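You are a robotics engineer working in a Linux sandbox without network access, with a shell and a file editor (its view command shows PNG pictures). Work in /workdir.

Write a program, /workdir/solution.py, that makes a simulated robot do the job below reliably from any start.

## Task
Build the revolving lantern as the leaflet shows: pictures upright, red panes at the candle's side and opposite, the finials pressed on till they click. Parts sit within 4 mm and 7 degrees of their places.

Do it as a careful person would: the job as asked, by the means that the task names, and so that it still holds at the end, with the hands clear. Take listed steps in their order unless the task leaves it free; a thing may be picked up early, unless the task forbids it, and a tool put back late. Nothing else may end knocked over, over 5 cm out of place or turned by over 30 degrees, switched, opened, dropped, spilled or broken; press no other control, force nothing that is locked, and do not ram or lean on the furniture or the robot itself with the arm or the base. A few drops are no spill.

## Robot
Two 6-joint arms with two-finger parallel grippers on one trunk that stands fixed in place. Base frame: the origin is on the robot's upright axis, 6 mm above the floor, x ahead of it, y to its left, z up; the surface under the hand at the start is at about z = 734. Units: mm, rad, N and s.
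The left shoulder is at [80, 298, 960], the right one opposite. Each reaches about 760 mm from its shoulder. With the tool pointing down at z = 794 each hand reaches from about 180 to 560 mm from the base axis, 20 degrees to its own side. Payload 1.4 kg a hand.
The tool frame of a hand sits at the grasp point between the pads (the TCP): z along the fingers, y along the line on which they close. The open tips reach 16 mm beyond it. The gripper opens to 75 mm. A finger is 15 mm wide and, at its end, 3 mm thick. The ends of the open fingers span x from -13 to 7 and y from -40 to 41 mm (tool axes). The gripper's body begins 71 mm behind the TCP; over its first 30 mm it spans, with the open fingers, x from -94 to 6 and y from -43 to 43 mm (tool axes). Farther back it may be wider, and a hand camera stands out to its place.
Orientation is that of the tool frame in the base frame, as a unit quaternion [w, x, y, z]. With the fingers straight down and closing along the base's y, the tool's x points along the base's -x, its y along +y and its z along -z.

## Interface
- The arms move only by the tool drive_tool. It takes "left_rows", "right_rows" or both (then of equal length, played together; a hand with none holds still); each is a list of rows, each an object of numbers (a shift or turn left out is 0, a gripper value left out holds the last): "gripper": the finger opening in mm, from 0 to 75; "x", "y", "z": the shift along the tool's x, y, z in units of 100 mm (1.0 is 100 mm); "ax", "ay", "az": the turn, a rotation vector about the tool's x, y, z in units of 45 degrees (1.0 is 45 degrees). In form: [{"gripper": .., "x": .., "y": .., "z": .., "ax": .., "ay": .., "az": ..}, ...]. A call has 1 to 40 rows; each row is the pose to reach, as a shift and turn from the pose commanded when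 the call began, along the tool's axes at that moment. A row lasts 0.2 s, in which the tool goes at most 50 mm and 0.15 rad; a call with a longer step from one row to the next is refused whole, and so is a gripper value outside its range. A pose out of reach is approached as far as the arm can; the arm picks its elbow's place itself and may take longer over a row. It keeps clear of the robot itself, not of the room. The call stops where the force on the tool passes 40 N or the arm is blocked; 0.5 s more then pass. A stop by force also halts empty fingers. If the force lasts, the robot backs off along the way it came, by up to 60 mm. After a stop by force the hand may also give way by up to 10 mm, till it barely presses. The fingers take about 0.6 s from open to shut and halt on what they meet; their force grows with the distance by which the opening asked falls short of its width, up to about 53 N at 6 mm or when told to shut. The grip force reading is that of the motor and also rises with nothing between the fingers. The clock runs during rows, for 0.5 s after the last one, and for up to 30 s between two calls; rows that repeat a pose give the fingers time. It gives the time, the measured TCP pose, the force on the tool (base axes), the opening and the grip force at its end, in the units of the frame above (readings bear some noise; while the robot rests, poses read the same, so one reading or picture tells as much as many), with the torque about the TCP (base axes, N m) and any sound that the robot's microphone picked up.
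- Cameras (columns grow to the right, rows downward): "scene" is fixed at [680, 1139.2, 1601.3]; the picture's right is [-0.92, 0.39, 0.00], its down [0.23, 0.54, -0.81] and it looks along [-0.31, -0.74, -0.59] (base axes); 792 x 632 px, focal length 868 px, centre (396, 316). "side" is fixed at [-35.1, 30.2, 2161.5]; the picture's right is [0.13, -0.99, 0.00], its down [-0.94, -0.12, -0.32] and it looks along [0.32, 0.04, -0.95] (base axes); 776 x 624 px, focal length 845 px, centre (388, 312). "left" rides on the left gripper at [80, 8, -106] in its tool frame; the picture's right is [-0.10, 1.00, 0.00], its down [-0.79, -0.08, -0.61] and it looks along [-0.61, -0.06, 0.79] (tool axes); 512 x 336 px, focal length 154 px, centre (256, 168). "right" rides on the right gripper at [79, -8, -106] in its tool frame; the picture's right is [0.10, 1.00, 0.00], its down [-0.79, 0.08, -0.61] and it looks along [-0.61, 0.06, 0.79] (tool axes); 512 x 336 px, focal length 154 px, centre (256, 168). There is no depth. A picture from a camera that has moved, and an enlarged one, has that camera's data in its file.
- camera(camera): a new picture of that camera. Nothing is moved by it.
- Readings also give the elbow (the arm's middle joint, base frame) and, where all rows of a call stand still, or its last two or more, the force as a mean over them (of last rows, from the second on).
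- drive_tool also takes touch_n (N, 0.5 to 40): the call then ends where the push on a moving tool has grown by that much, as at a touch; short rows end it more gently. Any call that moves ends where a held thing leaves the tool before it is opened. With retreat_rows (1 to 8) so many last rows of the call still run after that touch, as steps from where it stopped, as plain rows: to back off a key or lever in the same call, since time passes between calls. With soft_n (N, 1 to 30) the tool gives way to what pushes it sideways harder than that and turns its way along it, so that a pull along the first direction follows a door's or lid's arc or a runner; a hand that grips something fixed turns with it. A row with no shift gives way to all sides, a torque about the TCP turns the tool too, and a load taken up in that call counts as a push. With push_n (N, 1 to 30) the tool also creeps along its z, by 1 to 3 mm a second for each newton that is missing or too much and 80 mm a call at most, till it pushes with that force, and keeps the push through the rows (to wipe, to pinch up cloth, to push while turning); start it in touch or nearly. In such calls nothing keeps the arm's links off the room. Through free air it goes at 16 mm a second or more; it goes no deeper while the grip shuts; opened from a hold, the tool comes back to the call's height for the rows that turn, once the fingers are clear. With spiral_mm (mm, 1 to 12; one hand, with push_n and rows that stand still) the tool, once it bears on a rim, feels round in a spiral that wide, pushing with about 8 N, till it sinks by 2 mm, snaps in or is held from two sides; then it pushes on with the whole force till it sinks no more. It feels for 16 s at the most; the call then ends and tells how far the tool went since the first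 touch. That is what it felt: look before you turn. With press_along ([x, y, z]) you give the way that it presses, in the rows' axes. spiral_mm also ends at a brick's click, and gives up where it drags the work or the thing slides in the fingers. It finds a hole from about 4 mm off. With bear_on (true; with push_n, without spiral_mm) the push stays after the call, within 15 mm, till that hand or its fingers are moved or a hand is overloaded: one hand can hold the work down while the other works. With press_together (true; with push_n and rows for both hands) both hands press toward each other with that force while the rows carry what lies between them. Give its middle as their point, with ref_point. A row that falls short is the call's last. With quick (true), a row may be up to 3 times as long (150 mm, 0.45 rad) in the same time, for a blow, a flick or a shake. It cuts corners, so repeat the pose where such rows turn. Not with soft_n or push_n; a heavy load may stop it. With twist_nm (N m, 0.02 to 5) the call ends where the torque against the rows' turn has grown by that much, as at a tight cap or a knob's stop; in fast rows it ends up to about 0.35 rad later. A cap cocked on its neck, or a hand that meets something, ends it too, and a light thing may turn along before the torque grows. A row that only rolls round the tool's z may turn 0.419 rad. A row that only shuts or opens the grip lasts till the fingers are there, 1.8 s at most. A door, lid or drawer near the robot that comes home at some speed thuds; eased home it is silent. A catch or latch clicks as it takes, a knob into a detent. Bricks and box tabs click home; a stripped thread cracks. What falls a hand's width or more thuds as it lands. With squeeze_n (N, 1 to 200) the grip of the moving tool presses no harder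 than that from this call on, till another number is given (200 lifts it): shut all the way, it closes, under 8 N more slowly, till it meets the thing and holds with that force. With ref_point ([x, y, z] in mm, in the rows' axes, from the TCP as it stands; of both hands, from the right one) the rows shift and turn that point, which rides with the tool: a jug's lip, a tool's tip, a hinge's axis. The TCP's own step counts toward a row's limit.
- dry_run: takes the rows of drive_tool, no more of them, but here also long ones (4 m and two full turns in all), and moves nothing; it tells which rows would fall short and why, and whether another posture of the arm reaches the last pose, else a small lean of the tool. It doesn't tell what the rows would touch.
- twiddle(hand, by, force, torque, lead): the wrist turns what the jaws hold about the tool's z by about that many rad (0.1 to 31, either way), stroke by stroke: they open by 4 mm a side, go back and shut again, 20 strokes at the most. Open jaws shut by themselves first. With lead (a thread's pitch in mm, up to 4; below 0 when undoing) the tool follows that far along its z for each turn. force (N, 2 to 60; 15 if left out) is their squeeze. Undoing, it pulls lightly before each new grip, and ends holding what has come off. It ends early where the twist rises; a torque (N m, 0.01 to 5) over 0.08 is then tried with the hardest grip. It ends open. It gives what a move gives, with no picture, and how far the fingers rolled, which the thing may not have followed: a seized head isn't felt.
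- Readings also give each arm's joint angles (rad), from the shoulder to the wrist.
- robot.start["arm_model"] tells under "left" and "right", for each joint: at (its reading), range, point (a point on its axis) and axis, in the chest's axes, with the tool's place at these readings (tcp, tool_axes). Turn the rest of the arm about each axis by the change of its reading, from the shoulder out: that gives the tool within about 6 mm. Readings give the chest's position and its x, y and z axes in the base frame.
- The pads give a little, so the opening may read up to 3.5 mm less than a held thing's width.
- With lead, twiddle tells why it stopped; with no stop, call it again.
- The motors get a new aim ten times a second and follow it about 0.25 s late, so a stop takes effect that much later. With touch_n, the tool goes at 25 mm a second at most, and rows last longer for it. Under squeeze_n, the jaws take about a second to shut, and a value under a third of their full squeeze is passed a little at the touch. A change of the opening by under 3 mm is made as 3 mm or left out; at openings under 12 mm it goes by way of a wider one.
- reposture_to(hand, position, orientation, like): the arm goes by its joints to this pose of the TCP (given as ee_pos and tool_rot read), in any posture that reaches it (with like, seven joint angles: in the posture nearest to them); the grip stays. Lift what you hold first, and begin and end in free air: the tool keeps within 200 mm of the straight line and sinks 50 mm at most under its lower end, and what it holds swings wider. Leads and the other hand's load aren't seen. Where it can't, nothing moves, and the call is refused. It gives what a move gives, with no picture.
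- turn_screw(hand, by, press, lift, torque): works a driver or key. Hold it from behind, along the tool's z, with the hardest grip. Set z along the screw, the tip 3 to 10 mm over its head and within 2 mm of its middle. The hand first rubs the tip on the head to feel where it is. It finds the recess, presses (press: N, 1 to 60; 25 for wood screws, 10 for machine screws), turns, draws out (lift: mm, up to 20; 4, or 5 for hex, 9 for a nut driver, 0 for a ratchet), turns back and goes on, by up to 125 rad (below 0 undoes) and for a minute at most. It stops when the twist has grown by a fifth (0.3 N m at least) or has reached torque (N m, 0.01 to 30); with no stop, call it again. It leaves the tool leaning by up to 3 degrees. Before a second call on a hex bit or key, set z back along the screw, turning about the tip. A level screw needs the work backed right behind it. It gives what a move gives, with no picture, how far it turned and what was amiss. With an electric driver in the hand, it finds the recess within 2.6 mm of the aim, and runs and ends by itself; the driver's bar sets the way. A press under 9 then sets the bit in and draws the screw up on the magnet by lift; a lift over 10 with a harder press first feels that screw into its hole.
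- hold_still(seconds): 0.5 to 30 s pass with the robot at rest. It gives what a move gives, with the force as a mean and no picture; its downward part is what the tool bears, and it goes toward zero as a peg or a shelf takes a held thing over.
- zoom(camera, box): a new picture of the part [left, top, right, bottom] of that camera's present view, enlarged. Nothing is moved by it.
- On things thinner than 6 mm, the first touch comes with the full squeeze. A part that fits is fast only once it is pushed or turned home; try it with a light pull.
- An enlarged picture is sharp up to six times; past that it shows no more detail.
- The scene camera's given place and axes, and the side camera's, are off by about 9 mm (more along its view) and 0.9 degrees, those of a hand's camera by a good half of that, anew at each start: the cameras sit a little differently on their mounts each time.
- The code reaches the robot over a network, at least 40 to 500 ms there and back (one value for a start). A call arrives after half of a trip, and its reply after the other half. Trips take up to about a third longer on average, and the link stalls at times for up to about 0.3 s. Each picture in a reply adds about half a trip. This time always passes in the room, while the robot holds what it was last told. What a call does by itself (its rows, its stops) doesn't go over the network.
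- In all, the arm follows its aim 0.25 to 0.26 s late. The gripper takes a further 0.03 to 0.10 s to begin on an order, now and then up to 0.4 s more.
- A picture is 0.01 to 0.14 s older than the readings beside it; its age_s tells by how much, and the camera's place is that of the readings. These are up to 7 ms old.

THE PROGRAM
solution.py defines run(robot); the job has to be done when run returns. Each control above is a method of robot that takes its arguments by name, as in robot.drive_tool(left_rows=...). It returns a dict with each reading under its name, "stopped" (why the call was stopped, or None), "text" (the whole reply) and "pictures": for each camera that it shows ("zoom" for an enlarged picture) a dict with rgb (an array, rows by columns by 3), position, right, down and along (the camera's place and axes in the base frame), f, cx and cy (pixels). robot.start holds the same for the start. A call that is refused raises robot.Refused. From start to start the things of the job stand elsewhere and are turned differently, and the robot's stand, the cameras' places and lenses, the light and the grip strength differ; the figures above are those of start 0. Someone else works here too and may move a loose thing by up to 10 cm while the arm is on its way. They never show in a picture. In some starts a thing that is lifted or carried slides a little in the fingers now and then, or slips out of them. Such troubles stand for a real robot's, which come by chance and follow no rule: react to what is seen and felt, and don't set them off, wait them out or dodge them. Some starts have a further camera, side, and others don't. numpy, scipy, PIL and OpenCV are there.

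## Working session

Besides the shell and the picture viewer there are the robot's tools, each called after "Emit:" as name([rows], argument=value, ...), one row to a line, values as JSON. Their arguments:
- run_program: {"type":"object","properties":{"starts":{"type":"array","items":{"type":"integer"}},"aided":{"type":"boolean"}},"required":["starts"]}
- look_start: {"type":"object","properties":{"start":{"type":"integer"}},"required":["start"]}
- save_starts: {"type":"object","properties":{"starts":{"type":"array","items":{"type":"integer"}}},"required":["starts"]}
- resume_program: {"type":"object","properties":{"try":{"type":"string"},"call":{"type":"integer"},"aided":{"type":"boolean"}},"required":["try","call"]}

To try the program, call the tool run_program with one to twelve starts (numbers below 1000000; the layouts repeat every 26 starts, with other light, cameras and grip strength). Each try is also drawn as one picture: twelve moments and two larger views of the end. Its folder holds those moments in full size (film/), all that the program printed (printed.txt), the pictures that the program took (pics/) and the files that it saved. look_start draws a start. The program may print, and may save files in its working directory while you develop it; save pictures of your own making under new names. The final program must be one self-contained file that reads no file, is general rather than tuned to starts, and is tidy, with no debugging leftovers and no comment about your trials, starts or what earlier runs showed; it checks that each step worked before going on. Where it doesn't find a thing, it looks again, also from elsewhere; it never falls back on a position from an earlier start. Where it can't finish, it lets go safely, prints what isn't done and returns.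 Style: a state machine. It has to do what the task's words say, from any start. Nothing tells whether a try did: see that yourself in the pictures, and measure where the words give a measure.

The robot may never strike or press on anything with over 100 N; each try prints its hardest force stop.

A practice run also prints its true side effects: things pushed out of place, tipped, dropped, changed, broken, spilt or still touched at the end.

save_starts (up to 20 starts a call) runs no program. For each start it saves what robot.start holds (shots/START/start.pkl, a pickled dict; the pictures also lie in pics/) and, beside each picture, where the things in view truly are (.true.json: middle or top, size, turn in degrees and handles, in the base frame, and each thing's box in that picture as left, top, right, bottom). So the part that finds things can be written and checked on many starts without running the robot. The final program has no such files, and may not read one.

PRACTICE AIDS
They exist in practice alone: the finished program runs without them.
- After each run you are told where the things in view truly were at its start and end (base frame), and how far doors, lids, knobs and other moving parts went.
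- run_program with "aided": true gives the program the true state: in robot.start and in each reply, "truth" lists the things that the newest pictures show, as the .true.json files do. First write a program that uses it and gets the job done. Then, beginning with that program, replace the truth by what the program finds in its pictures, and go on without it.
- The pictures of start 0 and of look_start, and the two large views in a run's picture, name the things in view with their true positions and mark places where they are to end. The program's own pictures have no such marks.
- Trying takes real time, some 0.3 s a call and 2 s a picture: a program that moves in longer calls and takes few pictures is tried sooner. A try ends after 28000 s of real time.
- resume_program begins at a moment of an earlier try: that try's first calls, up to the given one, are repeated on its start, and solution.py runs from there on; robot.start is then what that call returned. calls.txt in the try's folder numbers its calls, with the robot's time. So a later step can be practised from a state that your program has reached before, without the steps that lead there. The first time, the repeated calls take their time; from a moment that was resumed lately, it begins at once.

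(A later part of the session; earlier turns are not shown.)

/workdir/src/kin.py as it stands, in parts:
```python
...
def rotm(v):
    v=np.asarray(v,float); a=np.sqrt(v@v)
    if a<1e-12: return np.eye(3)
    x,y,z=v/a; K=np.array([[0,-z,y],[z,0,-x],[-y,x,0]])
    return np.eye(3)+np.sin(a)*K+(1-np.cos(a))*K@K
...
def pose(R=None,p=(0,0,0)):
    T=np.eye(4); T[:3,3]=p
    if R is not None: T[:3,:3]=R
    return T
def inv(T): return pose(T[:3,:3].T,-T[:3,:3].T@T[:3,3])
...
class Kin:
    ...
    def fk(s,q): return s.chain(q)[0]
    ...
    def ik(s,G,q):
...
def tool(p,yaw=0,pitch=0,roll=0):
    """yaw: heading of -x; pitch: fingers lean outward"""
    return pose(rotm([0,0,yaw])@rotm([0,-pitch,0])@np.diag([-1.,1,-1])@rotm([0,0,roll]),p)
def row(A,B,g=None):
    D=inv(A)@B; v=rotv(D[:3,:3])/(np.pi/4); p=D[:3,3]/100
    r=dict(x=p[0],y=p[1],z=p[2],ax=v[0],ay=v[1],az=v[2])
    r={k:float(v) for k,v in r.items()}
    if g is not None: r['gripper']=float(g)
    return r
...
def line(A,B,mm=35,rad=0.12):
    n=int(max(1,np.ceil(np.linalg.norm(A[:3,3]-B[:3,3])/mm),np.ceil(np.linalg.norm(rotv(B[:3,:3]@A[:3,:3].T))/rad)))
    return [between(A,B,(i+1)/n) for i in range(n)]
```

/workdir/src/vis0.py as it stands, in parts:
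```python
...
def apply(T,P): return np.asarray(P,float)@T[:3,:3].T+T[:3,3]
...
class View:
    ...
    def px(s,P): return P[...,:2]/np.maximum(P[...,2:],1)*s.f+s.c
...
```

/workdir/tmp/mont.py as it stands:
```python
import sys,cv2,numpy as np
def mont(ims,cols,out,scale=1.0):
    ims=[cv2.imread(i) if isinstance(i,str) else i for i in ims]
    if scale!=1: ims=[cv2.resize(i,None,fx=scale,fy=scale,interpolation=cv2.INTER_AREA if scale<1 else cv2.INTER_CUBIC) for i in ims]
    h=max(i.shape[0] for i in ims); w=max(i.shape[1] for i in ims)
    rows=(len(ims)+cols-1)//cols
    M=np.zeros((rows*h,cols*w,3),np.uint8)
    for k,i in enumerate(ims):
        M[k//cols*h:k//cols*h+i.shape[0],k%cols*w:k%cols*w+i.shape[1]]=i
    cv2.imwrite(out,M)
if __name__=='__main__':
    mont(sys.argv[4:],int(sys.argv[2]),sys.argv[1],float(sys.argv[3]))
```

View /workdir/tmp/a.png

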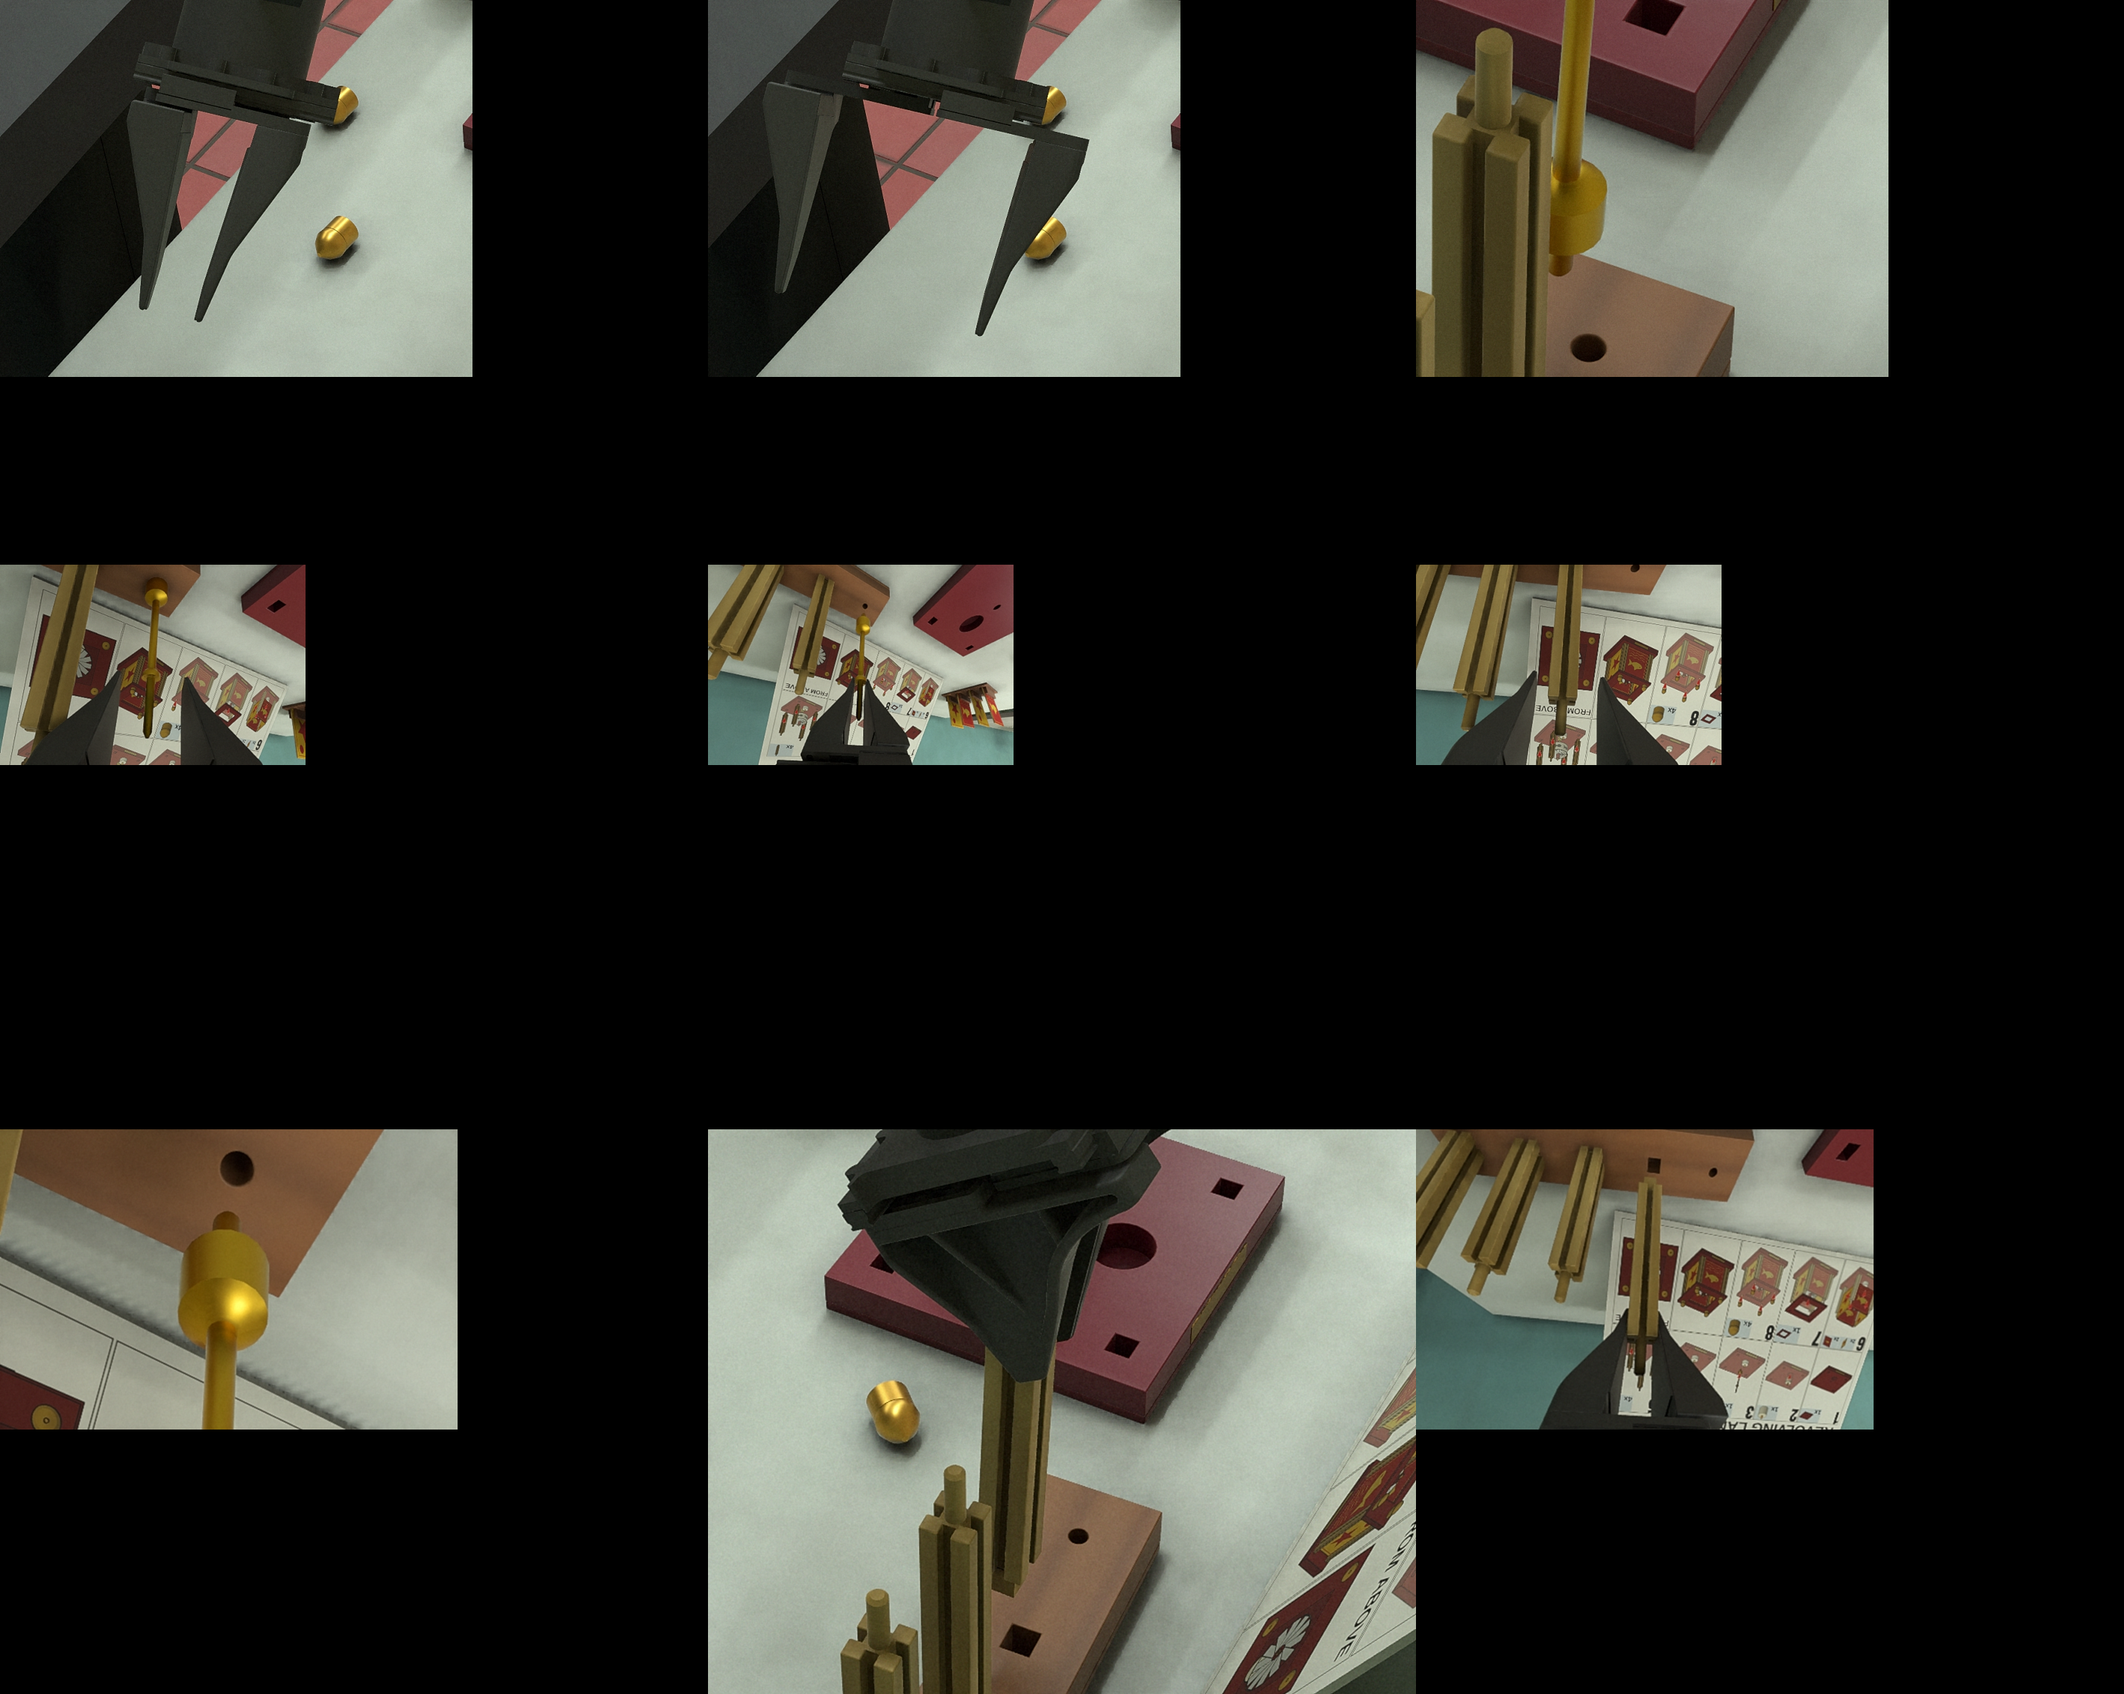

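```bash
cd /workdir
cat > tmp/e4.py <<'E'
import pickle,time
CAL=dict(right=([0,.005,.002,.024,.018,-.011],[2,2,1],[-.533,-.484,1.415],[79.3,-8,-105.4],[4.4,6.4,6.9]),left=([-.006,.003,.002,.053,-.013,.015],[0,0,0],[-.4965,-.548,1.6015],[79.4,8.15,-105.5],[.6,.8,-11.6]))
class A:
    def __init__(s,robot,h):
        s.robot=robot;s.h=h;K=s.K=Kin(robot.start,h); s.cmd=K.fk(K.at); s.qc=K.at.copy(); c=CAL[h]
        s.ow=np.array(c[0]); s.sh=K.T0[:3,3]-K.fk(K.at+s.ow*[0,0,0,1,1,1])[:3,3]+c[1]; s.X=pose(rotm(c[2]),c[3])@pose(None,c[4]); s.q=s.qc
    def qof(s,G):
        q,e=s.K.ik(pose(None,-s.sh)@G,s.qc)
        if e>.5: print('IK',e,G[:3,3])
        return q-s.ow
    def goq(s,q,g=None,mm=40,hold=0):
        n=1
        while True:
            path=[s.K.fk(s.qc+(q-s.qc)*(i+1)/n) for i in range(n)]
            if all(len(line(a,b,mm,0.14))==1 for a,b in zip([s.cmd]+path,path)): break
            n+=1
        r=s.robot.drive_tool(**{s.h+'_rows':[row(s.cmd,B,g) for B in path+path[-1:]*hold]})
        s.cmd=path[-1]; s.qc=q.copy(); s.q=np.array(r[s.h+'_joint angles'])[J]
        if r['stopped']: print(r['stopped']); s.qc=s.q; s.cmd=s.K.fk(s.q)
        if g==0: print('open',r[s.h+'_opening'])
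    def go(s,G,*a,**k): s.goq(s.qof(G),*a,**k)
    def T(s): return pose(None,s.sh)@s.K.fk(s.q+s.ow)
def run(robot):
    st=robot.start; L=A(robot,'left'); R=A(robot,'right'); pics=[]
    def shot(a,P,rad,tag):
        if isinstance(a,A): C=a.T()@a.X; f=154.3; c=np.array([256,168]); cam=a.h
        else:
            cam=a;p=st['pictures'][cam]; C=pose(np.array([p['right'],p['down'],p['along']]).T,p['position']); f=p['f']; c=np.array([p['cx'],p['cy']])
        v=(inv(C)@np.r_[P,1])[:3]; u=v[:2]/v[2]*f+c; half=np.minimum(c,rad/v[2]*f*c/c[1]); u=np.clip(u,half,2*c-half)
        r=robot.zoom(camera=cam,box=[int(a) for a in np.r_[u-half,u+half]])
        pics.append((tag,r['pictures']['zoom'],C,np.array(P),r.get('truth')))
    shot('scene',[253,-4,752],35,'finial'); shot('scene',[305,-105,752],35,'finial');shot('side',[253,-4,752],45,'finial')
    def show(a,b,name,G,g,tops,sg):
        up=lambda d:pose(None,[0,0,d])@G
        a.go(up(90),g); a.go(up(0),mm=15); a.go(up(0),0); a.go(up(40),mm=8); a.go(up(max(90,960-G[2,3])) if name!='post' else up(160))
        held=[inv(G)@np.r_[p,1] for p in tops]
        pit=np.arccos(-G[2,2]); W=tool([380,-60*sg,1050],.6*sg,pit); a.go(W)
        for k,p in enumerate(held+held[:1]):
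            P=(a.T()@p)[:3]; el=.55 if k==len(held) else 0; hd=-1.0*sg
            eye=P-(130 if name!='frame' else 170)*np.array([np.cos(hd)*np.cos(el),np.sin(hd)*np.cos(el),np.sin(el)])
            V=tool([0,0,0],hd+.6*sg,1.5); V[:3,3]=eye-V[:3,:3]@b.X[:3,3]
            b.go(V,20,hold=2); shot(b,P,36 if name not in('wheel','frame','pane') else 60,name)
        b.goq(b.K.at)
    show(R,L,'wheel',tool([283,173,803],1.1,.5),45,[[283,173,765]],1) if 0 else 0
    show(L,R,'wheel',tool([283,173,803],-.5,.3),45,[[283,173,765]],-1)
    L.go(tool([283,173,900],-.5,.3)); L.go(tool([283,173,803],-.5,.3)); L.go(tool([283,173,803],-.5,.3),45); L.go(tool([283,173,900],-.5,.3))
    a=np.radians(-10); p=np.array([399,338,756])+58*np.array([np.sin(a),-np.cos(a),0])
    show(L,R,'frame',tool(p,a,0),55,[p+[50,-9,-9]],-1)
    L.go(tool(p+[0,0,100],a,0));L.go(tool(p,a,0));L.go(tool(p,a,0),55);L.go(tool(p+[0,0,200],a,0)); L.goq(L.K.at)
    show(R,L,'spindle',tool([497,-95,850],.3,.6),45,[[497,-95,765],[497,-95,865]],1)
    R.go(tool([400,-480,1050],0,.6));R.go(tool([400,-480,850],0,.6));R.go(tool([400,-480,850],0,.6),45);R.go(tool([400,-480,1050],0,.6))
    show(R,L,'post',tool([494,-150,868],-.07,.6),45,[[494,-150,765],[494,-150,890]],1)
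    for k in (1,2):
        V=tool([0,0,0],-.6 if k==1 else -.07,1.5 if k==1 else .3); V[:3,3]=np.array([490-100,-205+7,890] if k==1 else [480,-260,1030])-V[:3,:3]@R.X[:3,3]
        if k==1: R.go(tool([400,-520,1050],0,.6));R.go(tool([400,-520,865],0,.6));R.go(tool([400,-520,865],0,.6),45);R.go(tool([400,-450,1050],0,.6))
        R.go(pose(None,[0,0,60])@V,20);R.go(V,20,hold=2); shot(R,[490,-205,890] if k==1 else [487,-260,890],25,'ptop')
    pickle.dump(pics,open('log.pkl','wb'))
E
cat src/kin.py tmp/e4.py > solution.py
```

```text
(no output)
```

Emit:
run_program(starts=[20], aided=true)

```text
start 20: the program ran to its end; ended at 145 s after 74 calls; force stops 1, the hardest at 46 N; side effects: none; picture: runs/007_start20/film.png
truly, at the start (base frame, mm): lantern base middle [421.0, 71.0, 752.0], turned 85.0 degrees; lantern post middle [494.0, -150.0, 831.0], turned -94.0 degrees; lantern post middle [490.0, -205.0, 831.0], turned -94.0 degrees; lantern post middle [487.0, -260.0, 831.0], turned -94.0 degrees; lantern post middle [483.0, -315.0, 831.0], turned -94.0 degrees; lantern pane middle [585.0, 418.0, 811.0], turned -100.0 degrees; lantern pane middle [620.0, 412.0, 811.0], turned -100.0 degrees; lantern pane middle [659.0, 405.0, 811.0], turned -100.0 degrees; lantern pane middle [695.0, 398.0, 811.0], turned -100.0 degrees; battery candle middle [393.0, -298.0, 765.0], turned 65.0 degrees; spindle middle [497.0, -95.0, 819.0], turned -94.0 degrees; vane wheel middle [283.0, 173.0, 775.0], turned 114.0 degrees; top frame middle [399.0, 338.0, 747.0], turned -10.0 degrees; finial middle [253.0, -4.0, 752.0], turned 83.0 degrees; finial middle [396.0, -54.0, 752.0], turned 131.0 degrees; finial middle [305.0, -105.0, 752.0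], turned 81.0 degrees
truly, at the end (base frame, mm): lantern base middle [421.0, 71.0, 752.0], turned 85.0 degrees; lantern post middle [399.0, -518.0, 823.0], turned -90.0 degrees; lantern post middle [487.0, -204.0, 831.0], turned -92.0 degrees; lantern post middle [485.0, -259.0, 831.0], turned -92.0 degrees; lantern post middle [482.0, -314.0, 831.0], turned -92.0 degrees; lantern pane middle [585.0, 418.0, 811.0], turned -100.0 degrees; lantern pane middle [620.0, 412.0, 811.0], turned -100.0 degrees; lantern pane middle [659.0, 405.0, 811.0], turned -100.0 degrees; lantern pane middle [695.0, 398.0, 811.0], turned -100.0 degrees; battery candle middle [393.0, -298.0, 765.0], turned 65.0 degrees; spindle middle [339.0, -432.0, 750.0], turned -128.0 degrees; vane wheel middle [283.0, 173.0, 775.0], turned 115.0 degrees; top frame middle [421.0, 336.0, 747.0], turned -11.0 degrees; finial middle [253.0, -4.0, 752.0], turned 83.0 degrees; finial middle [396.0, -54.0, 752.0], turned 131.0 degrees; finial middle [305.0, -105.0, 752.0], turned 81.0 degrees
open 13.7
open 29.2
IK 122.4242785983645 [ 380.   60. 1050.]
IK 306.1354402458344 [388.9284057  280.88115033 856.        ]
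stopped in row 15 (left hand): the force on the tool passed its limit at 46 N (the readings are from after the stop); the commanded pose is now the measured one
open 11.3
open 17.2
IK 26.370072866797287 [ 577.98360819 -264.14920993 1011.61306206]
IK 2.4316937900800237 [ 577.98360819 -264.14920993  951.61306206]
```

```bash
cd /workdir && cat > tmp/v3.py <<'E'
import pickle,sys,cv2,numpy as np,glob
sys.path+=['tmp','src']
from mont import mont
from vis0 import *
pics=pickle.load(open(sorted(glob.glob('runs/*/log.pkl'))[-1],'rb'))
ims=[]
for i,(tag,p,C,P,tr) in enumerate(pics):
    v=View(p); d=P-C[:3,3]; d/=np.linalg.norm(d); r=np.cross(d,[0,0,1]); r/=np.linalg.norm(r); dn=np.cross(d,r)
    S=25 if tag in('finial','ptop') else 55 if tag in('wheel','frame') else 30
    g=(np.mgrid[0:400,0:400]-199.5)/200*S
    uv=v.px(apply(inv(C),P+g[1][...,None]*r+g[0][...,None]*dn)).astype(np.float32)
    im=cv2.remap(p['rgb'][:,:,::-1].copy(),uv[...,0],uv[...,1],cv2.INTER_CUBIC); im=(255*(im/255)**.75).astype(np.uint8)
    cv2.putText(im,f'{i} {tag} {S/200}',(2,14),0,.5,(0,255,0)); ims.append(im)
mont(ims,5,'tmp/a.png')
E
python3 tmp/v3.py
```

```text
(no output)
```

View /workdir/tmp/a.png

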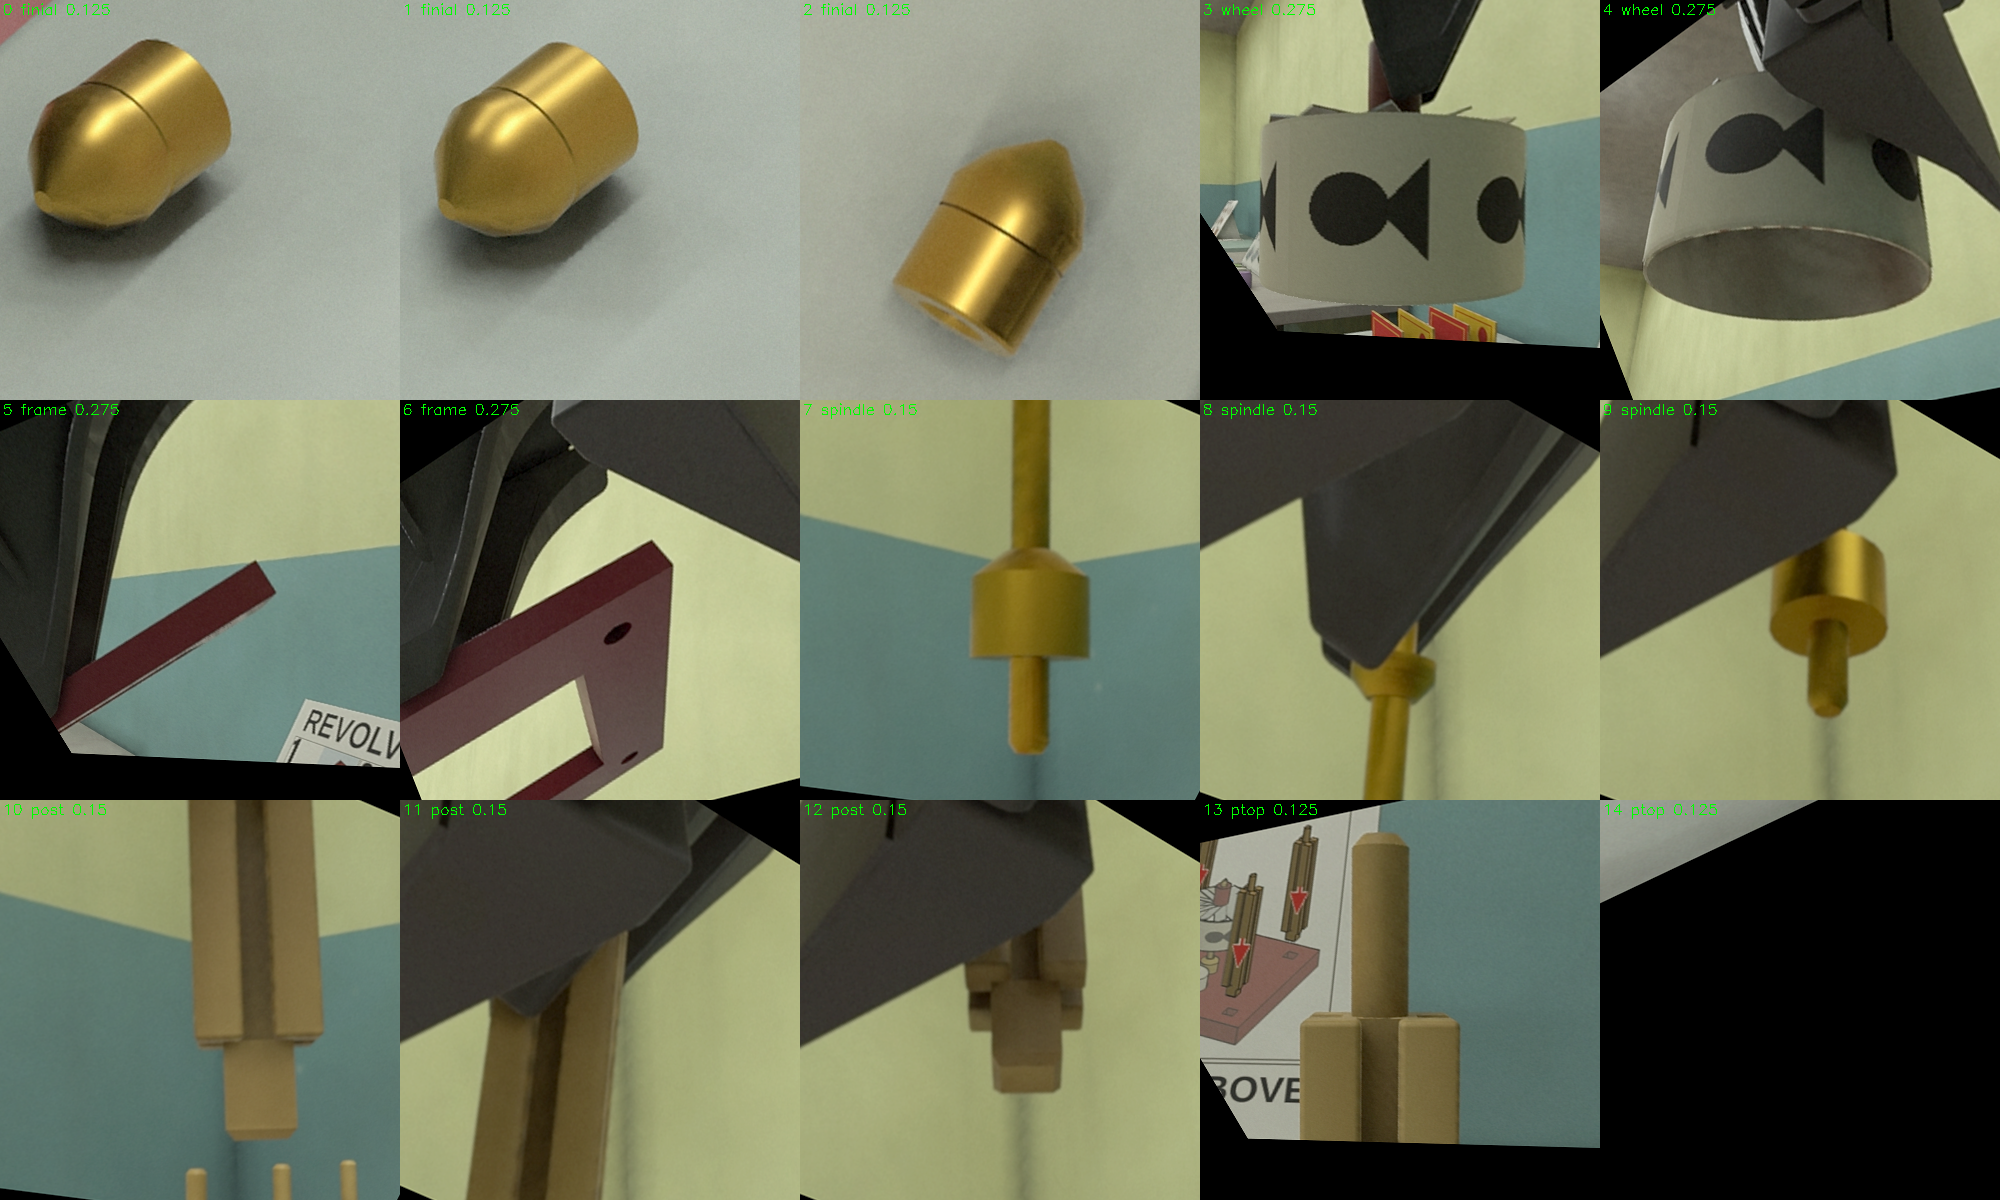

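```bash
cd /workdir
cat > src/10_geometry.py <<'E'
"""Builds the revolving lantern.

Units are mm, rad, N and s. Poses are 4x4 matrices; most helpers also take stacks of them.

One Kalman filter holds the arms' calibration, the cameras' mounts and the pose of every thing.
It is fed by fitting the edges of the parts' models to enlarged pictures. While one hand fits a
part, the other hand's camera watches from the side. The job itself is the state machine in Job.
"""
import itertools

import cv2
import numpy as np
from scipy.spatial.transform import Rotation

PI = np.pi
UP = np.array([0.0, 0.0, 1.0])


class Trouble(Exception):
    """A step did not work."""


# ---------------------------------------------------------------- geometry

def pose(rotation=None, place=(0, 0, 0)):
    rotation = np.eye(3) if rotation is None else rotation
    place = np.asarray(place, float)
    T = np.zeros(np.broadcast_shapes(rotation.shape[:-2], place.shape[:-1]) + (4, 4))
    T[..., :3, :3], T[..., :3, 3], T[..., 3, 3] = rotation, place, 1
    return T


def shift(x=0.0, y=0.0, z=0.0):
    return pose(None, np.stack(np.broadcast_arrays(x, y, z), -1))


def turn(axis, angle):
    """A turn about the axis 'x', 'y' or 'z'."""
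    k = "xyz".index(axis)
    i, j = (k + 1) % 3, (k + 2) % 3
    T = np.zeros(np.shape(angle) + (4, 4))
    T[..., k, k] = T[..., 3, 3] = 1
    T[..., i, i] = T[..., j, j] = np.cos(angle)
    T[..., j, i] = np.sin(angle)
    T[..., i, j] = -T[..., j, i]
    return T


def inv(T):
    R = np.swapaxes(T[..., :3, :3], -1, -2)
    return pose(R, -(R @ T[..., :3, 3:])[..., 0])


def apply(T, points):
    points = np.asarray(points, float)
    if points.ndim == 1:
        return T[..., :3, :3] @ points + T[..., :3, 3]
    return points @ np.swapaxes(T[..., :3, :3], -1, -2) + T[..., None, :3, 3]


def from_step(step):
    """The pose for a shift and a rotation vector."""
    step = np.array(step, float)
    return pose(Rotation.from_rotvec(step[..., 3:]).as_matrix(), step[..., :3])


def to_step(T):
    return np.concatenate([T[..., :3, 3], Rotation.from_matrix(T[..., :3, :3]).as_rotvec()], -1)


def adjoint(T):
    """Takes a small step in T's own axes to the same step in the axes that T is given in."""
    R, A = T[:3, :3], np.zeros((6, 6))
    A[:3, :3] = A[3:, 3:] = R
    A[:3, 3:] = np.cross(T[:3, 3], R.T).T
    return A


def between(A, B, fractions):
    """Poses on the straight way from A to B."""
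    return A @ from_step(np.multiply.outer(fractions, to_step(inv(A) @ B)))


def norm(v):
    return np.linalg.norm(v, axis=-1)


def unit(v):
    return v / (norm(v)[..., None] + 1e-12)


def wrap(angle, period=2 * PI):
    return (angle + period / 2) % period - period / 2


def yaw_of(T):
    return np.arctan2(-T[..., 0, 1], T[..., 1, 1])


def tilt_of(T):
    return np.arccos(np.clip(T[..., 2, 2], -1, 1))


def grid(*axes):
    """All combinations of the values, as one flat array for each axis."""
    return [a.ravel() for a in np.meshgrid(*axes, indexing="ij")]


def pointing(heading, lean):
    """The tool with level jaws, its fingers leaning from straight down toward the heading."""
    return turn("z", heading) @ turn("y", PI - np.asarray(lean))
E
cat > src/20_belief.py <<'E'


# ---------------------------------------------------------------- what is believed

class Belief:
    """The joint covariance of the errors of all nodes."""

    def __init__(self):
        self.nodes = []
        self.cov = np.zeros((0, 0))

    def add(self, node, sigma):
        n = len(self.cov)
        self.nodes.append(node)
        self.cov = np.pad(self.cov, (0, len(sigma)))
        self.cov[n:, n:] = np.diag(np.square(sigma))
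        return slice(n, n + len(sigma))

    def values(self):
        return [node.value for node in self.nodes]

    def set(self, values, step=None):
        for node, value in zip(self.nodes, values):
            node.value = value if step is None else node.stepped(value, step[node.index])


def spread(mm, rad):
    return np.r_[np.broadcast_to(mm, 3), np.broadcast_to(rad, 3)].astype(float)


class Node:
    """A frame whose pose on its parent is uncertain."""

    def __init__(self, belief, parent, value, sigma):
        self.belief, self.parent, self.value = belief, parent, value
        self.index = belief.add(self, sigma)

    @staticmethod
    def stepped(value, step):
        return value @ from_step(step)

    def world(self):
        return self.value if self.parent is None else self.parent.world() @ self.value

    def motion(self):
        """How each error in the belief moves this frame, as small steps in the base frame."""
        M = np.zeros((6, len(self.belief.cov))) if self.parent is None else self.parent.motion()
        M[:, self.index] = adjoint(self.world())
        return M

    def put(self, parent, world, sigma, axes=None):
        """Forgets what was known and sets the frame on a parent."""
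        self.parent, self.value = parent, inv(parent.world()) @ world
        self.belief.cov[self.index] = self.belief.cov[:, self.index] = 0
        self.doubt(sigma, axes)

    def doubt(self, sigma, axes=None):
        """Adds uncertainty, given in some frame; by default upright axes at the node."""
        world = self.world()
        A = adjoint(inv(world) @ (shift(*world[:3, 3]) if axes is None else axes)) * sigma
        self.belief.cov[self.index, self.index] += A @ A.T

    def fade(self, keep, sigma):
        """Lets a passing error about zero partly give way to a new one."""
        self.value = from_step(to_step(self.value) * keep)
        self.belief.cov[self.index] *= keep
        self.belief.cov[:, self.index] *= keep
        self.belief.cov[self.index, self.index] += np.diag(sigma ** 2) * (1 - keep ** 2)
E
cat > src/30_arm.py <<'E'


# ---------------------------------------------------------------- the arms

STIFFNESS = np.array([80.0, 80, 80, 10, 10, 10])      # N m / rad
SAG = np.array([0, 0.8, 0.6, 2.5, 4, 2]) * 1e-3       # rad / N m, beyond the motors
PLAY = np.array([2.2, 0.3, 0, 0, 0.8, 0.7]) * 1e-3    # rad that a link trails its motor
FRICTION = np.array([4.0, 6, 5, 6, 5, 5]) * 1e-3      # rad that a motor trails its aim ...
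FRICTION_BY_LOAD = np.array([0, 0.7, 0.5, 2, 2, 2]) * 1e-3    # ... and more for each N m
WOBBLE = spread(0.5, 0.002)                           # what the calibration leaves unexplained


class Linkage:
    """Joints: azimuth, shoulder, elbow (0 when straight), wrist pitch, wrist yaw, roll."""

    def __init__(self, start, side):
        model, used = start["arm_model"][side], [0, 1, 3, 4, 5, 6]
        chest = pose(Rotation.from_matrix(np.transpose(start["chest axes"])).as_matrix(), start["chest position"])
        points = apply(chest, np.array(model["point"])[used])
        axes = unit(np.array(model["axis"])[used] @ chest[:3, :3].T)
        self.first_pose = chest @ pose(Rotation.from_matrix(np.transpose(model["tool_axes"])).as_matrix(), model["tcp"])
        wrist = points[4] + axes[4] * ((points[5] - points[4]) @ axes[4])
        self.root = np.r_[points[0, :2], points[1, 2]]
        self.lengths = norm(np.diff([self.root, *points[1:4], wrist], axis=0))
        self.tcp = -apply(inv(self.first_pose), wrist)
        self.first_q = self.joints(self.first_pose)[0]
        own_axes = [F[:3, k] for F, k in zip(self.frames(self.first_q), (2, 1, 1, 1, 0, 2))]
        self.sign = np.sign((own_axes * axes).sum(1))
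        self.zero = self.first_q - self.sign * np.array(model["at"])[used]
        self.low, self.high = np.sort(self.zero + self.sign * np.array(model["range"])[used].T, axis=0)
        self.low[2] = 0.15

    def from_reading(self, angles):
        return self.zero + self.sign * np.delete(angles, 2)

    def frames(self, q, stretch=0.0):
        """The frames after each of the six joints, and the tool's."""
        out, upper, fore, hand = self.lengths + stretch
        q = np.moveaxis(q, -1, 0)
        steps = [shift(*self.root) @ turn("z", q[0]), shift(out) @ turn("y", q[1]),
                 shift(z=upper) @ turn("y", q[2]), shift(z=fore) @ turn("y", q[3]),
                 shift(z=hand) @ turn("x", q[4]), turn("z", q[5]), shift(*self.tcp)]
        return list(itertools.accumulate(steps, np.matmul))

    def tool(self, q):
        return self.frames(q)[-1]

    def joints(self, T, stretch=0.0):
        """The joint angles for tool poses, and whether the links are long enough."""
        out, upper, fore, hand = self.lengths + stretch
        wrist = apply(T, -self.tcp) - self.root
        azimuth = np.arctan2(wrist[..., 1], wrist[..., 0])
        R = turn("z", -azimuth) @ T
        pitch = np.arctan2(R[..., 0, 2], R[..., 2, 2]) % (2 * PI)
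        ahead = norm(wrist[..., :2]) - out - hand * np.sin(pitch)
        above = wrist[..., 2] - hand * np.cos(pitch)
        cosine = (ahead ** 2 + above ** 2 - upper ** 2 - fore ** 2) / (2 * upper * fore)
        elbow = np.arccos(np.clip(cosine, -1, 1))
        shoulder = np.arctan2(ahead, above) - np.arctan2(fore * np.sin(elbow), upper + fore * np.cos(elbow))
        q = [azimuth, shoulder, elbow, pitch - shoulder - elbow,
             -np.arcsin(np.clip(R[..., 1, 2], -1, 1)), np.arctan2(R[..., 1, 0], R[..., 1, 1])]
        return np.stack(q, -1), np.abs(cosine) < 1

    def jacobian(self, q, point=None):
        """The shift of a point on the tool, and the tool's turn, for each joint."""
        frames = self.frames(q)
        point = frames[-1][:3, 3] if point is None else point
        axes = np.array([F[:3, k] for F, k in zip(frames, (2, 1, 1, 1, 0, 2))])
        return np.vstack([np.cross(axes, point - np.array(frames)[:6, :3, 3]).T, axes.T])

    def weight(self, q):
        """Roughly the torques (N m) that the arm's own weight puts on its joints."""
        frames = self.frames(q)
        p = [F[..., :3, 3] for F in frames]
        masses = [(1, 1.2, (p[1] + p[2]) / 2), (2, 1.0, (p[2] + p[3]) / 2),
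                  (3, 0.5, apply(frames[4], [-40, 0, 0])), (5, 0.9, apply(frames[5], [15, 0, 79]))]
        torques = [sum(-9.81e-3 * kg * (np.cross(centre - p[j], UP) * frames[j][..., :3, k]).sum(-1)
                       for link, kg, centre in masses if link >= j)
                   for j, k in enumerate((2, 1, 1, 1, 0, 2))]
        return np.stack(torques, -1)


class Calibration:
    """The node that tells where the tool truly is for the motors' angles q."""

    SIGMA = np.r_[spread(2.5, 0.007),                       # the arm's footing
                  0.002, 0.005, 0.005, 0.04, 0.04, 0.04,    # the joints' zeros
                  1.0, 2.0, 2.0, 1.5,                       # the links' lengths
                  0.4, 0.5]                                 # the sag of arm and wrist

    def __init__(self, belief, linkage):
        self.belief, self.linkage = belief, linkage
        self.value = np.zeros(len(self.SIGMA))
        self.index = belief.add(self, self.SIGMA)
        self.q = linkage.first_q
        self.side_of_play = np.zeros(6)
        self.known = (None, None)

    @staticmethod
    def stepped(value, step):
        return value + step

    def footing(self, value):
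        """The zeros' errors turn the tool, but leave its place at the start about as it is read."""
        link = self.linkage
        undo = link.first_pose[:3, 3] - link.tool(link.first_q + value[6:12])[:3, 3]
        return shift(*(link.root + undo)) @ from_step(value[:6]) @ shift(*-link.root)

    def bend(self, q, value):
        sag = SAG * (1 + np.repeat(value[16:18], 3)) * self.linkage.weight(q)
        return value[6:12] + sag - PLAY * self.side_of_play

    def tool(self, q, value=None):
        value = self.value if value is None else value
        return self.footing(value) @ self.linkage.frames(q + self.bend(q, value), value[12:16])[-1]

    def joints(self, T):
        q, reached = self.linkage.joints(inv(self.footing(self.value)) @ T, self.value[12:16])
        return q - self.bend(q - self.value[6:12], self.value), reached

    def world(self):
        key = self.value.tobytes() + self.q.tobytes()
        if key != self.known[0]:
            self.known = (key, self.tool(self.q))
        return self.known[1]

    def motion(self):
        M, back = np.zeros((6, len(self.belief.cov))), inv(self.world())
        nudged = np.array([self.tool(self.q, self.value + d) for d in 1e-5 * np.eye(len(self.value))])
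        M[:, self.index] = to_step(nudged @ back).T / 1e-5
        return M


class Arm:
    """Drives one arm so that its joints come to rest where they are wanted, in spite of friction."""

    def __init__(self, robot, belief, side):
        self.robot, self.side = robot, side
        self.linkage = Linkage(robot.start, side)
        self.calibration = Calibration(belief, self.linkage)
        self.hand = Node(belief, self.calibration, pose(), WOBBLE)
        self.told_mount = inv(self.linkage.first_pose) @ camera_pose(robot.start["pictures"][side])
        self.commanded = self.linkage.first_pose
        self.trail = np.zeros((2, 6))       # learnt: extra lead for going backward and forward
        self.opening = robot.start[side + "_opening"]
        self.force = np.zeros(3)
        self.heard = ""
        self.held = None

    @property
    def q(self):
        return self.calibration.q

    def tool(self, q=None):
        return self.hand.world() if q is None else self.calibration.tool(q) @ self.hand.value

    def joints(self, T):
        """The joint angles for true tool poses, and how far (rad) they are inside their limits."""
        q, reached = self.calibration.joints(T @ inv(self.hand.value))
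        room = np.minimum(q - self.linkage.low, self.linkage.high - q).min(-1)
        return q, np.where(reached, room, -1.0)

    def note_pose(self, T, q, sigma):
        """Takes in a read tool pose together with coarser joint angles."""
        near = self.linkage.tool(q)
        error = np.r_[T[:3, 3] - near[:3, 3], to_step(T @ inv(near))[3:]]
        scale = 1 / spread(0.15, 0.0015)
        J = self.linkage.jacobian(q) * scale[:, None]
        q = q + np.linalg.solve(J.T @ J + np.eye(6) / sigma ** 2, J.T @ (error * scale))
        moved, calibration = q - self.q, self.calibration
        calibration.side_of_play = np.clip(calibration.side_of_play + moved / PLAY[0], -1, 1)
        calibration.q = q
        self.hand.fade(0.95 * np.exp(-norm(moved) / 0.5), WOBBLE)

    def note(self, reply):
        w, x, y, z = reply[self.side + "_tool_rot"]
        read = pose(Rotation.from_quat([x, y, z, w]).as_matrix(), reply[self.side + "_ee_pos"])
        self.note_pose(read, self.linkage.from_reading(reply[self.side + "_joint angles"]), 0.0006)
        self.opening = reply[self.side + "_opening"]
        self.force = np.array(reply.get(self.side + "_mean force", reply[self.side + "_ft_force"]))

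    def send(self, aims, opening=None, **options):
        """Plays the motors' aims as rows."""
        targets = self.linkage.tool(np.array(aims))
        for first in range(0, len(targets), 40):
            part = targets[first:first + 40]
            steps = to_step(inv(self.commanded) @ part) / spread(100, PI / 4)
            rows = [dict(zip(("x", "y", "z", "ax", "ay", "az"), map(float, step))) for step in steps]
            if opening is not None:
                rows[0]["gripper"] = float(np.clip(opening, 0, 75))
            reply = self.robot.drive_tool(**{self.side + "_rows": rows}, **options)
            self.note(reply)
            self.heard += reply["text"]
            self.commanded = self.linkage.tool(self.q) if reply["stopped"] else part[-1]
            if reply["stopped"]:
                raise Trouble(reply["stopped"])

    def follow(self, path, opening=None, push=None, free=True, **options):
        """Goes through joint angles, one a row, each aim leading by its joint's friction.

        push is a force (or one for each row) that the tool is to exert. Only moves in free air
        tell about the friction.
        """
        path = np.array(path)
        begin, at, way, aims = self.q, self.q, np.zeros(6), []
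        friction = FRICTION + FRICTION_BY_LOAD * np.abs(self.linkage.weight(path))
        for q, drag in zip(path, friction):
            moves = np.abs(q - at) > 0.0005
            way, at = np.where(moves, np.sign(q - at), way), np.where(moves, q, at)
            aims.append(q + way * drag + self.trail[0] * (1 - way) / 2 + self.trail[1] * (1 + way) / 2)
        if push is not None:
            forces = np.broadcast_to(push, (len(path), 3))
            aims = [aim + f @ self.linkage.jacobian(q)[:3] / 1000 / STIFFNESS for aim, q, f in zip(aims, path, forces)]
        aims = np.clip(aims, self.linkage.low, self.linkage.high)
        self.send(self.spaced(self.linkage.joints(self.commanded)[0], aims, 48, 0.145), opening, **options)
        if free:
            short = np.clip(path[-1] - self.q, -0.008, 0.008)
            tells = (np.abs(self.q - begin) > 0.001) | (short * way > 0.0007)
            self.trail += 0.7 * short * tells * np.array([way < 0, way > 0])

    def spaced(self, begin, corners, mm, rad):
        """Joint angles through the corners, such that no step of the tool exceeds mm or rad."""
        out = []
        for end in corners:
            for count in itertools.count(1):
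                leg = np.linspace(begin, end, count + 1)
                T = self.linkage.tool(leg)
                steps = to_step(inv(T[:-1]) @ T[1:])
                if norm(steps[:, :3]).max() <= mm and norm(steps[:, 3:]).max() <= rad:
                    break
            out += list(leg[1:])
            begin = end
        return out

    def line(self, goal, mm=10.0, rest=0, **options):
        """Moves the tool straight to a true pose, by mm a row."""
        here = self.tool()
        step = to_step(inv(here) @ goal)
        count = int(max(norm(step[:3]) / mm, norm(step[3:]) / 0.1)) + 1
        path, room = self.joints(between(here, goal, np.minimum(np.arange(1, count + rest + 1) / count, 1)))
        if room.min() < -0.05:
            raise Trouble("a pose on the way is out of reach")
        self.follow(path, **options)


def camera_pose(picture):
    axes = np.transpose([picture["right"], picture["down"], picture["along"]])
    return pose(Rotation.from_matrix(axes).as_matrix(), picture["position"])
E
cat > tmp/e5.py <<'E'
import pickle
def run(robot):
    np.set_printoptions(linewidth=220,suppress=True,precision=2)
    B=Belief(); rng=np.random.default_rng(0); log=[]
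    a=Arm(robot,B,'right'); print(a.linkage.lengths,a.linkage.tcp,a.linkage.sign,a.linkage.zero,a.linkage.low,a.linkage.high)
    send=a.send
    def s2(aims,*x,**k):
        q0=a.q; send(aims,*x,**k); log.append((q0,np.array(aims),a.q,a.linkage.weight(a.q)))
    a.send=s2
    for P,hd,ln in (([370,0,880],.8,.5),([420,50,900],0,.6),([330,-50,1000],1.5,.5)):
        G0=shift(*P)@pointing(hd,ln); a.line(G0,40)
        for rest in (0,1):
          for size in (10,3,1,3,1):
            G=shift(*(unit(rng.normal(size=3))*size))@a.tool(); es=[]
            for it in range(4):
                a.line(G,5,rest=rest); tip=apply(inv(G),G[:3,3]-[0,0,120])
                es.append(np.r_[a.tool()[:3,3]-G[:3,3],norm((apply(a.tool(),tip)-apply(G,tip))[:2])].round(1))
            T=a.tool(); a.note(robot.hold_still(seconds=1))
            print(P,rest,size,*es,'creep',(a.tool()[:3,3]-T[:3,3]).round(1))
    pickle.dump(log,open('log.pkl','wb'))
E
cat src/[123]0*.py tmp/e5.py > solution.py
```

```text
(no output)
```

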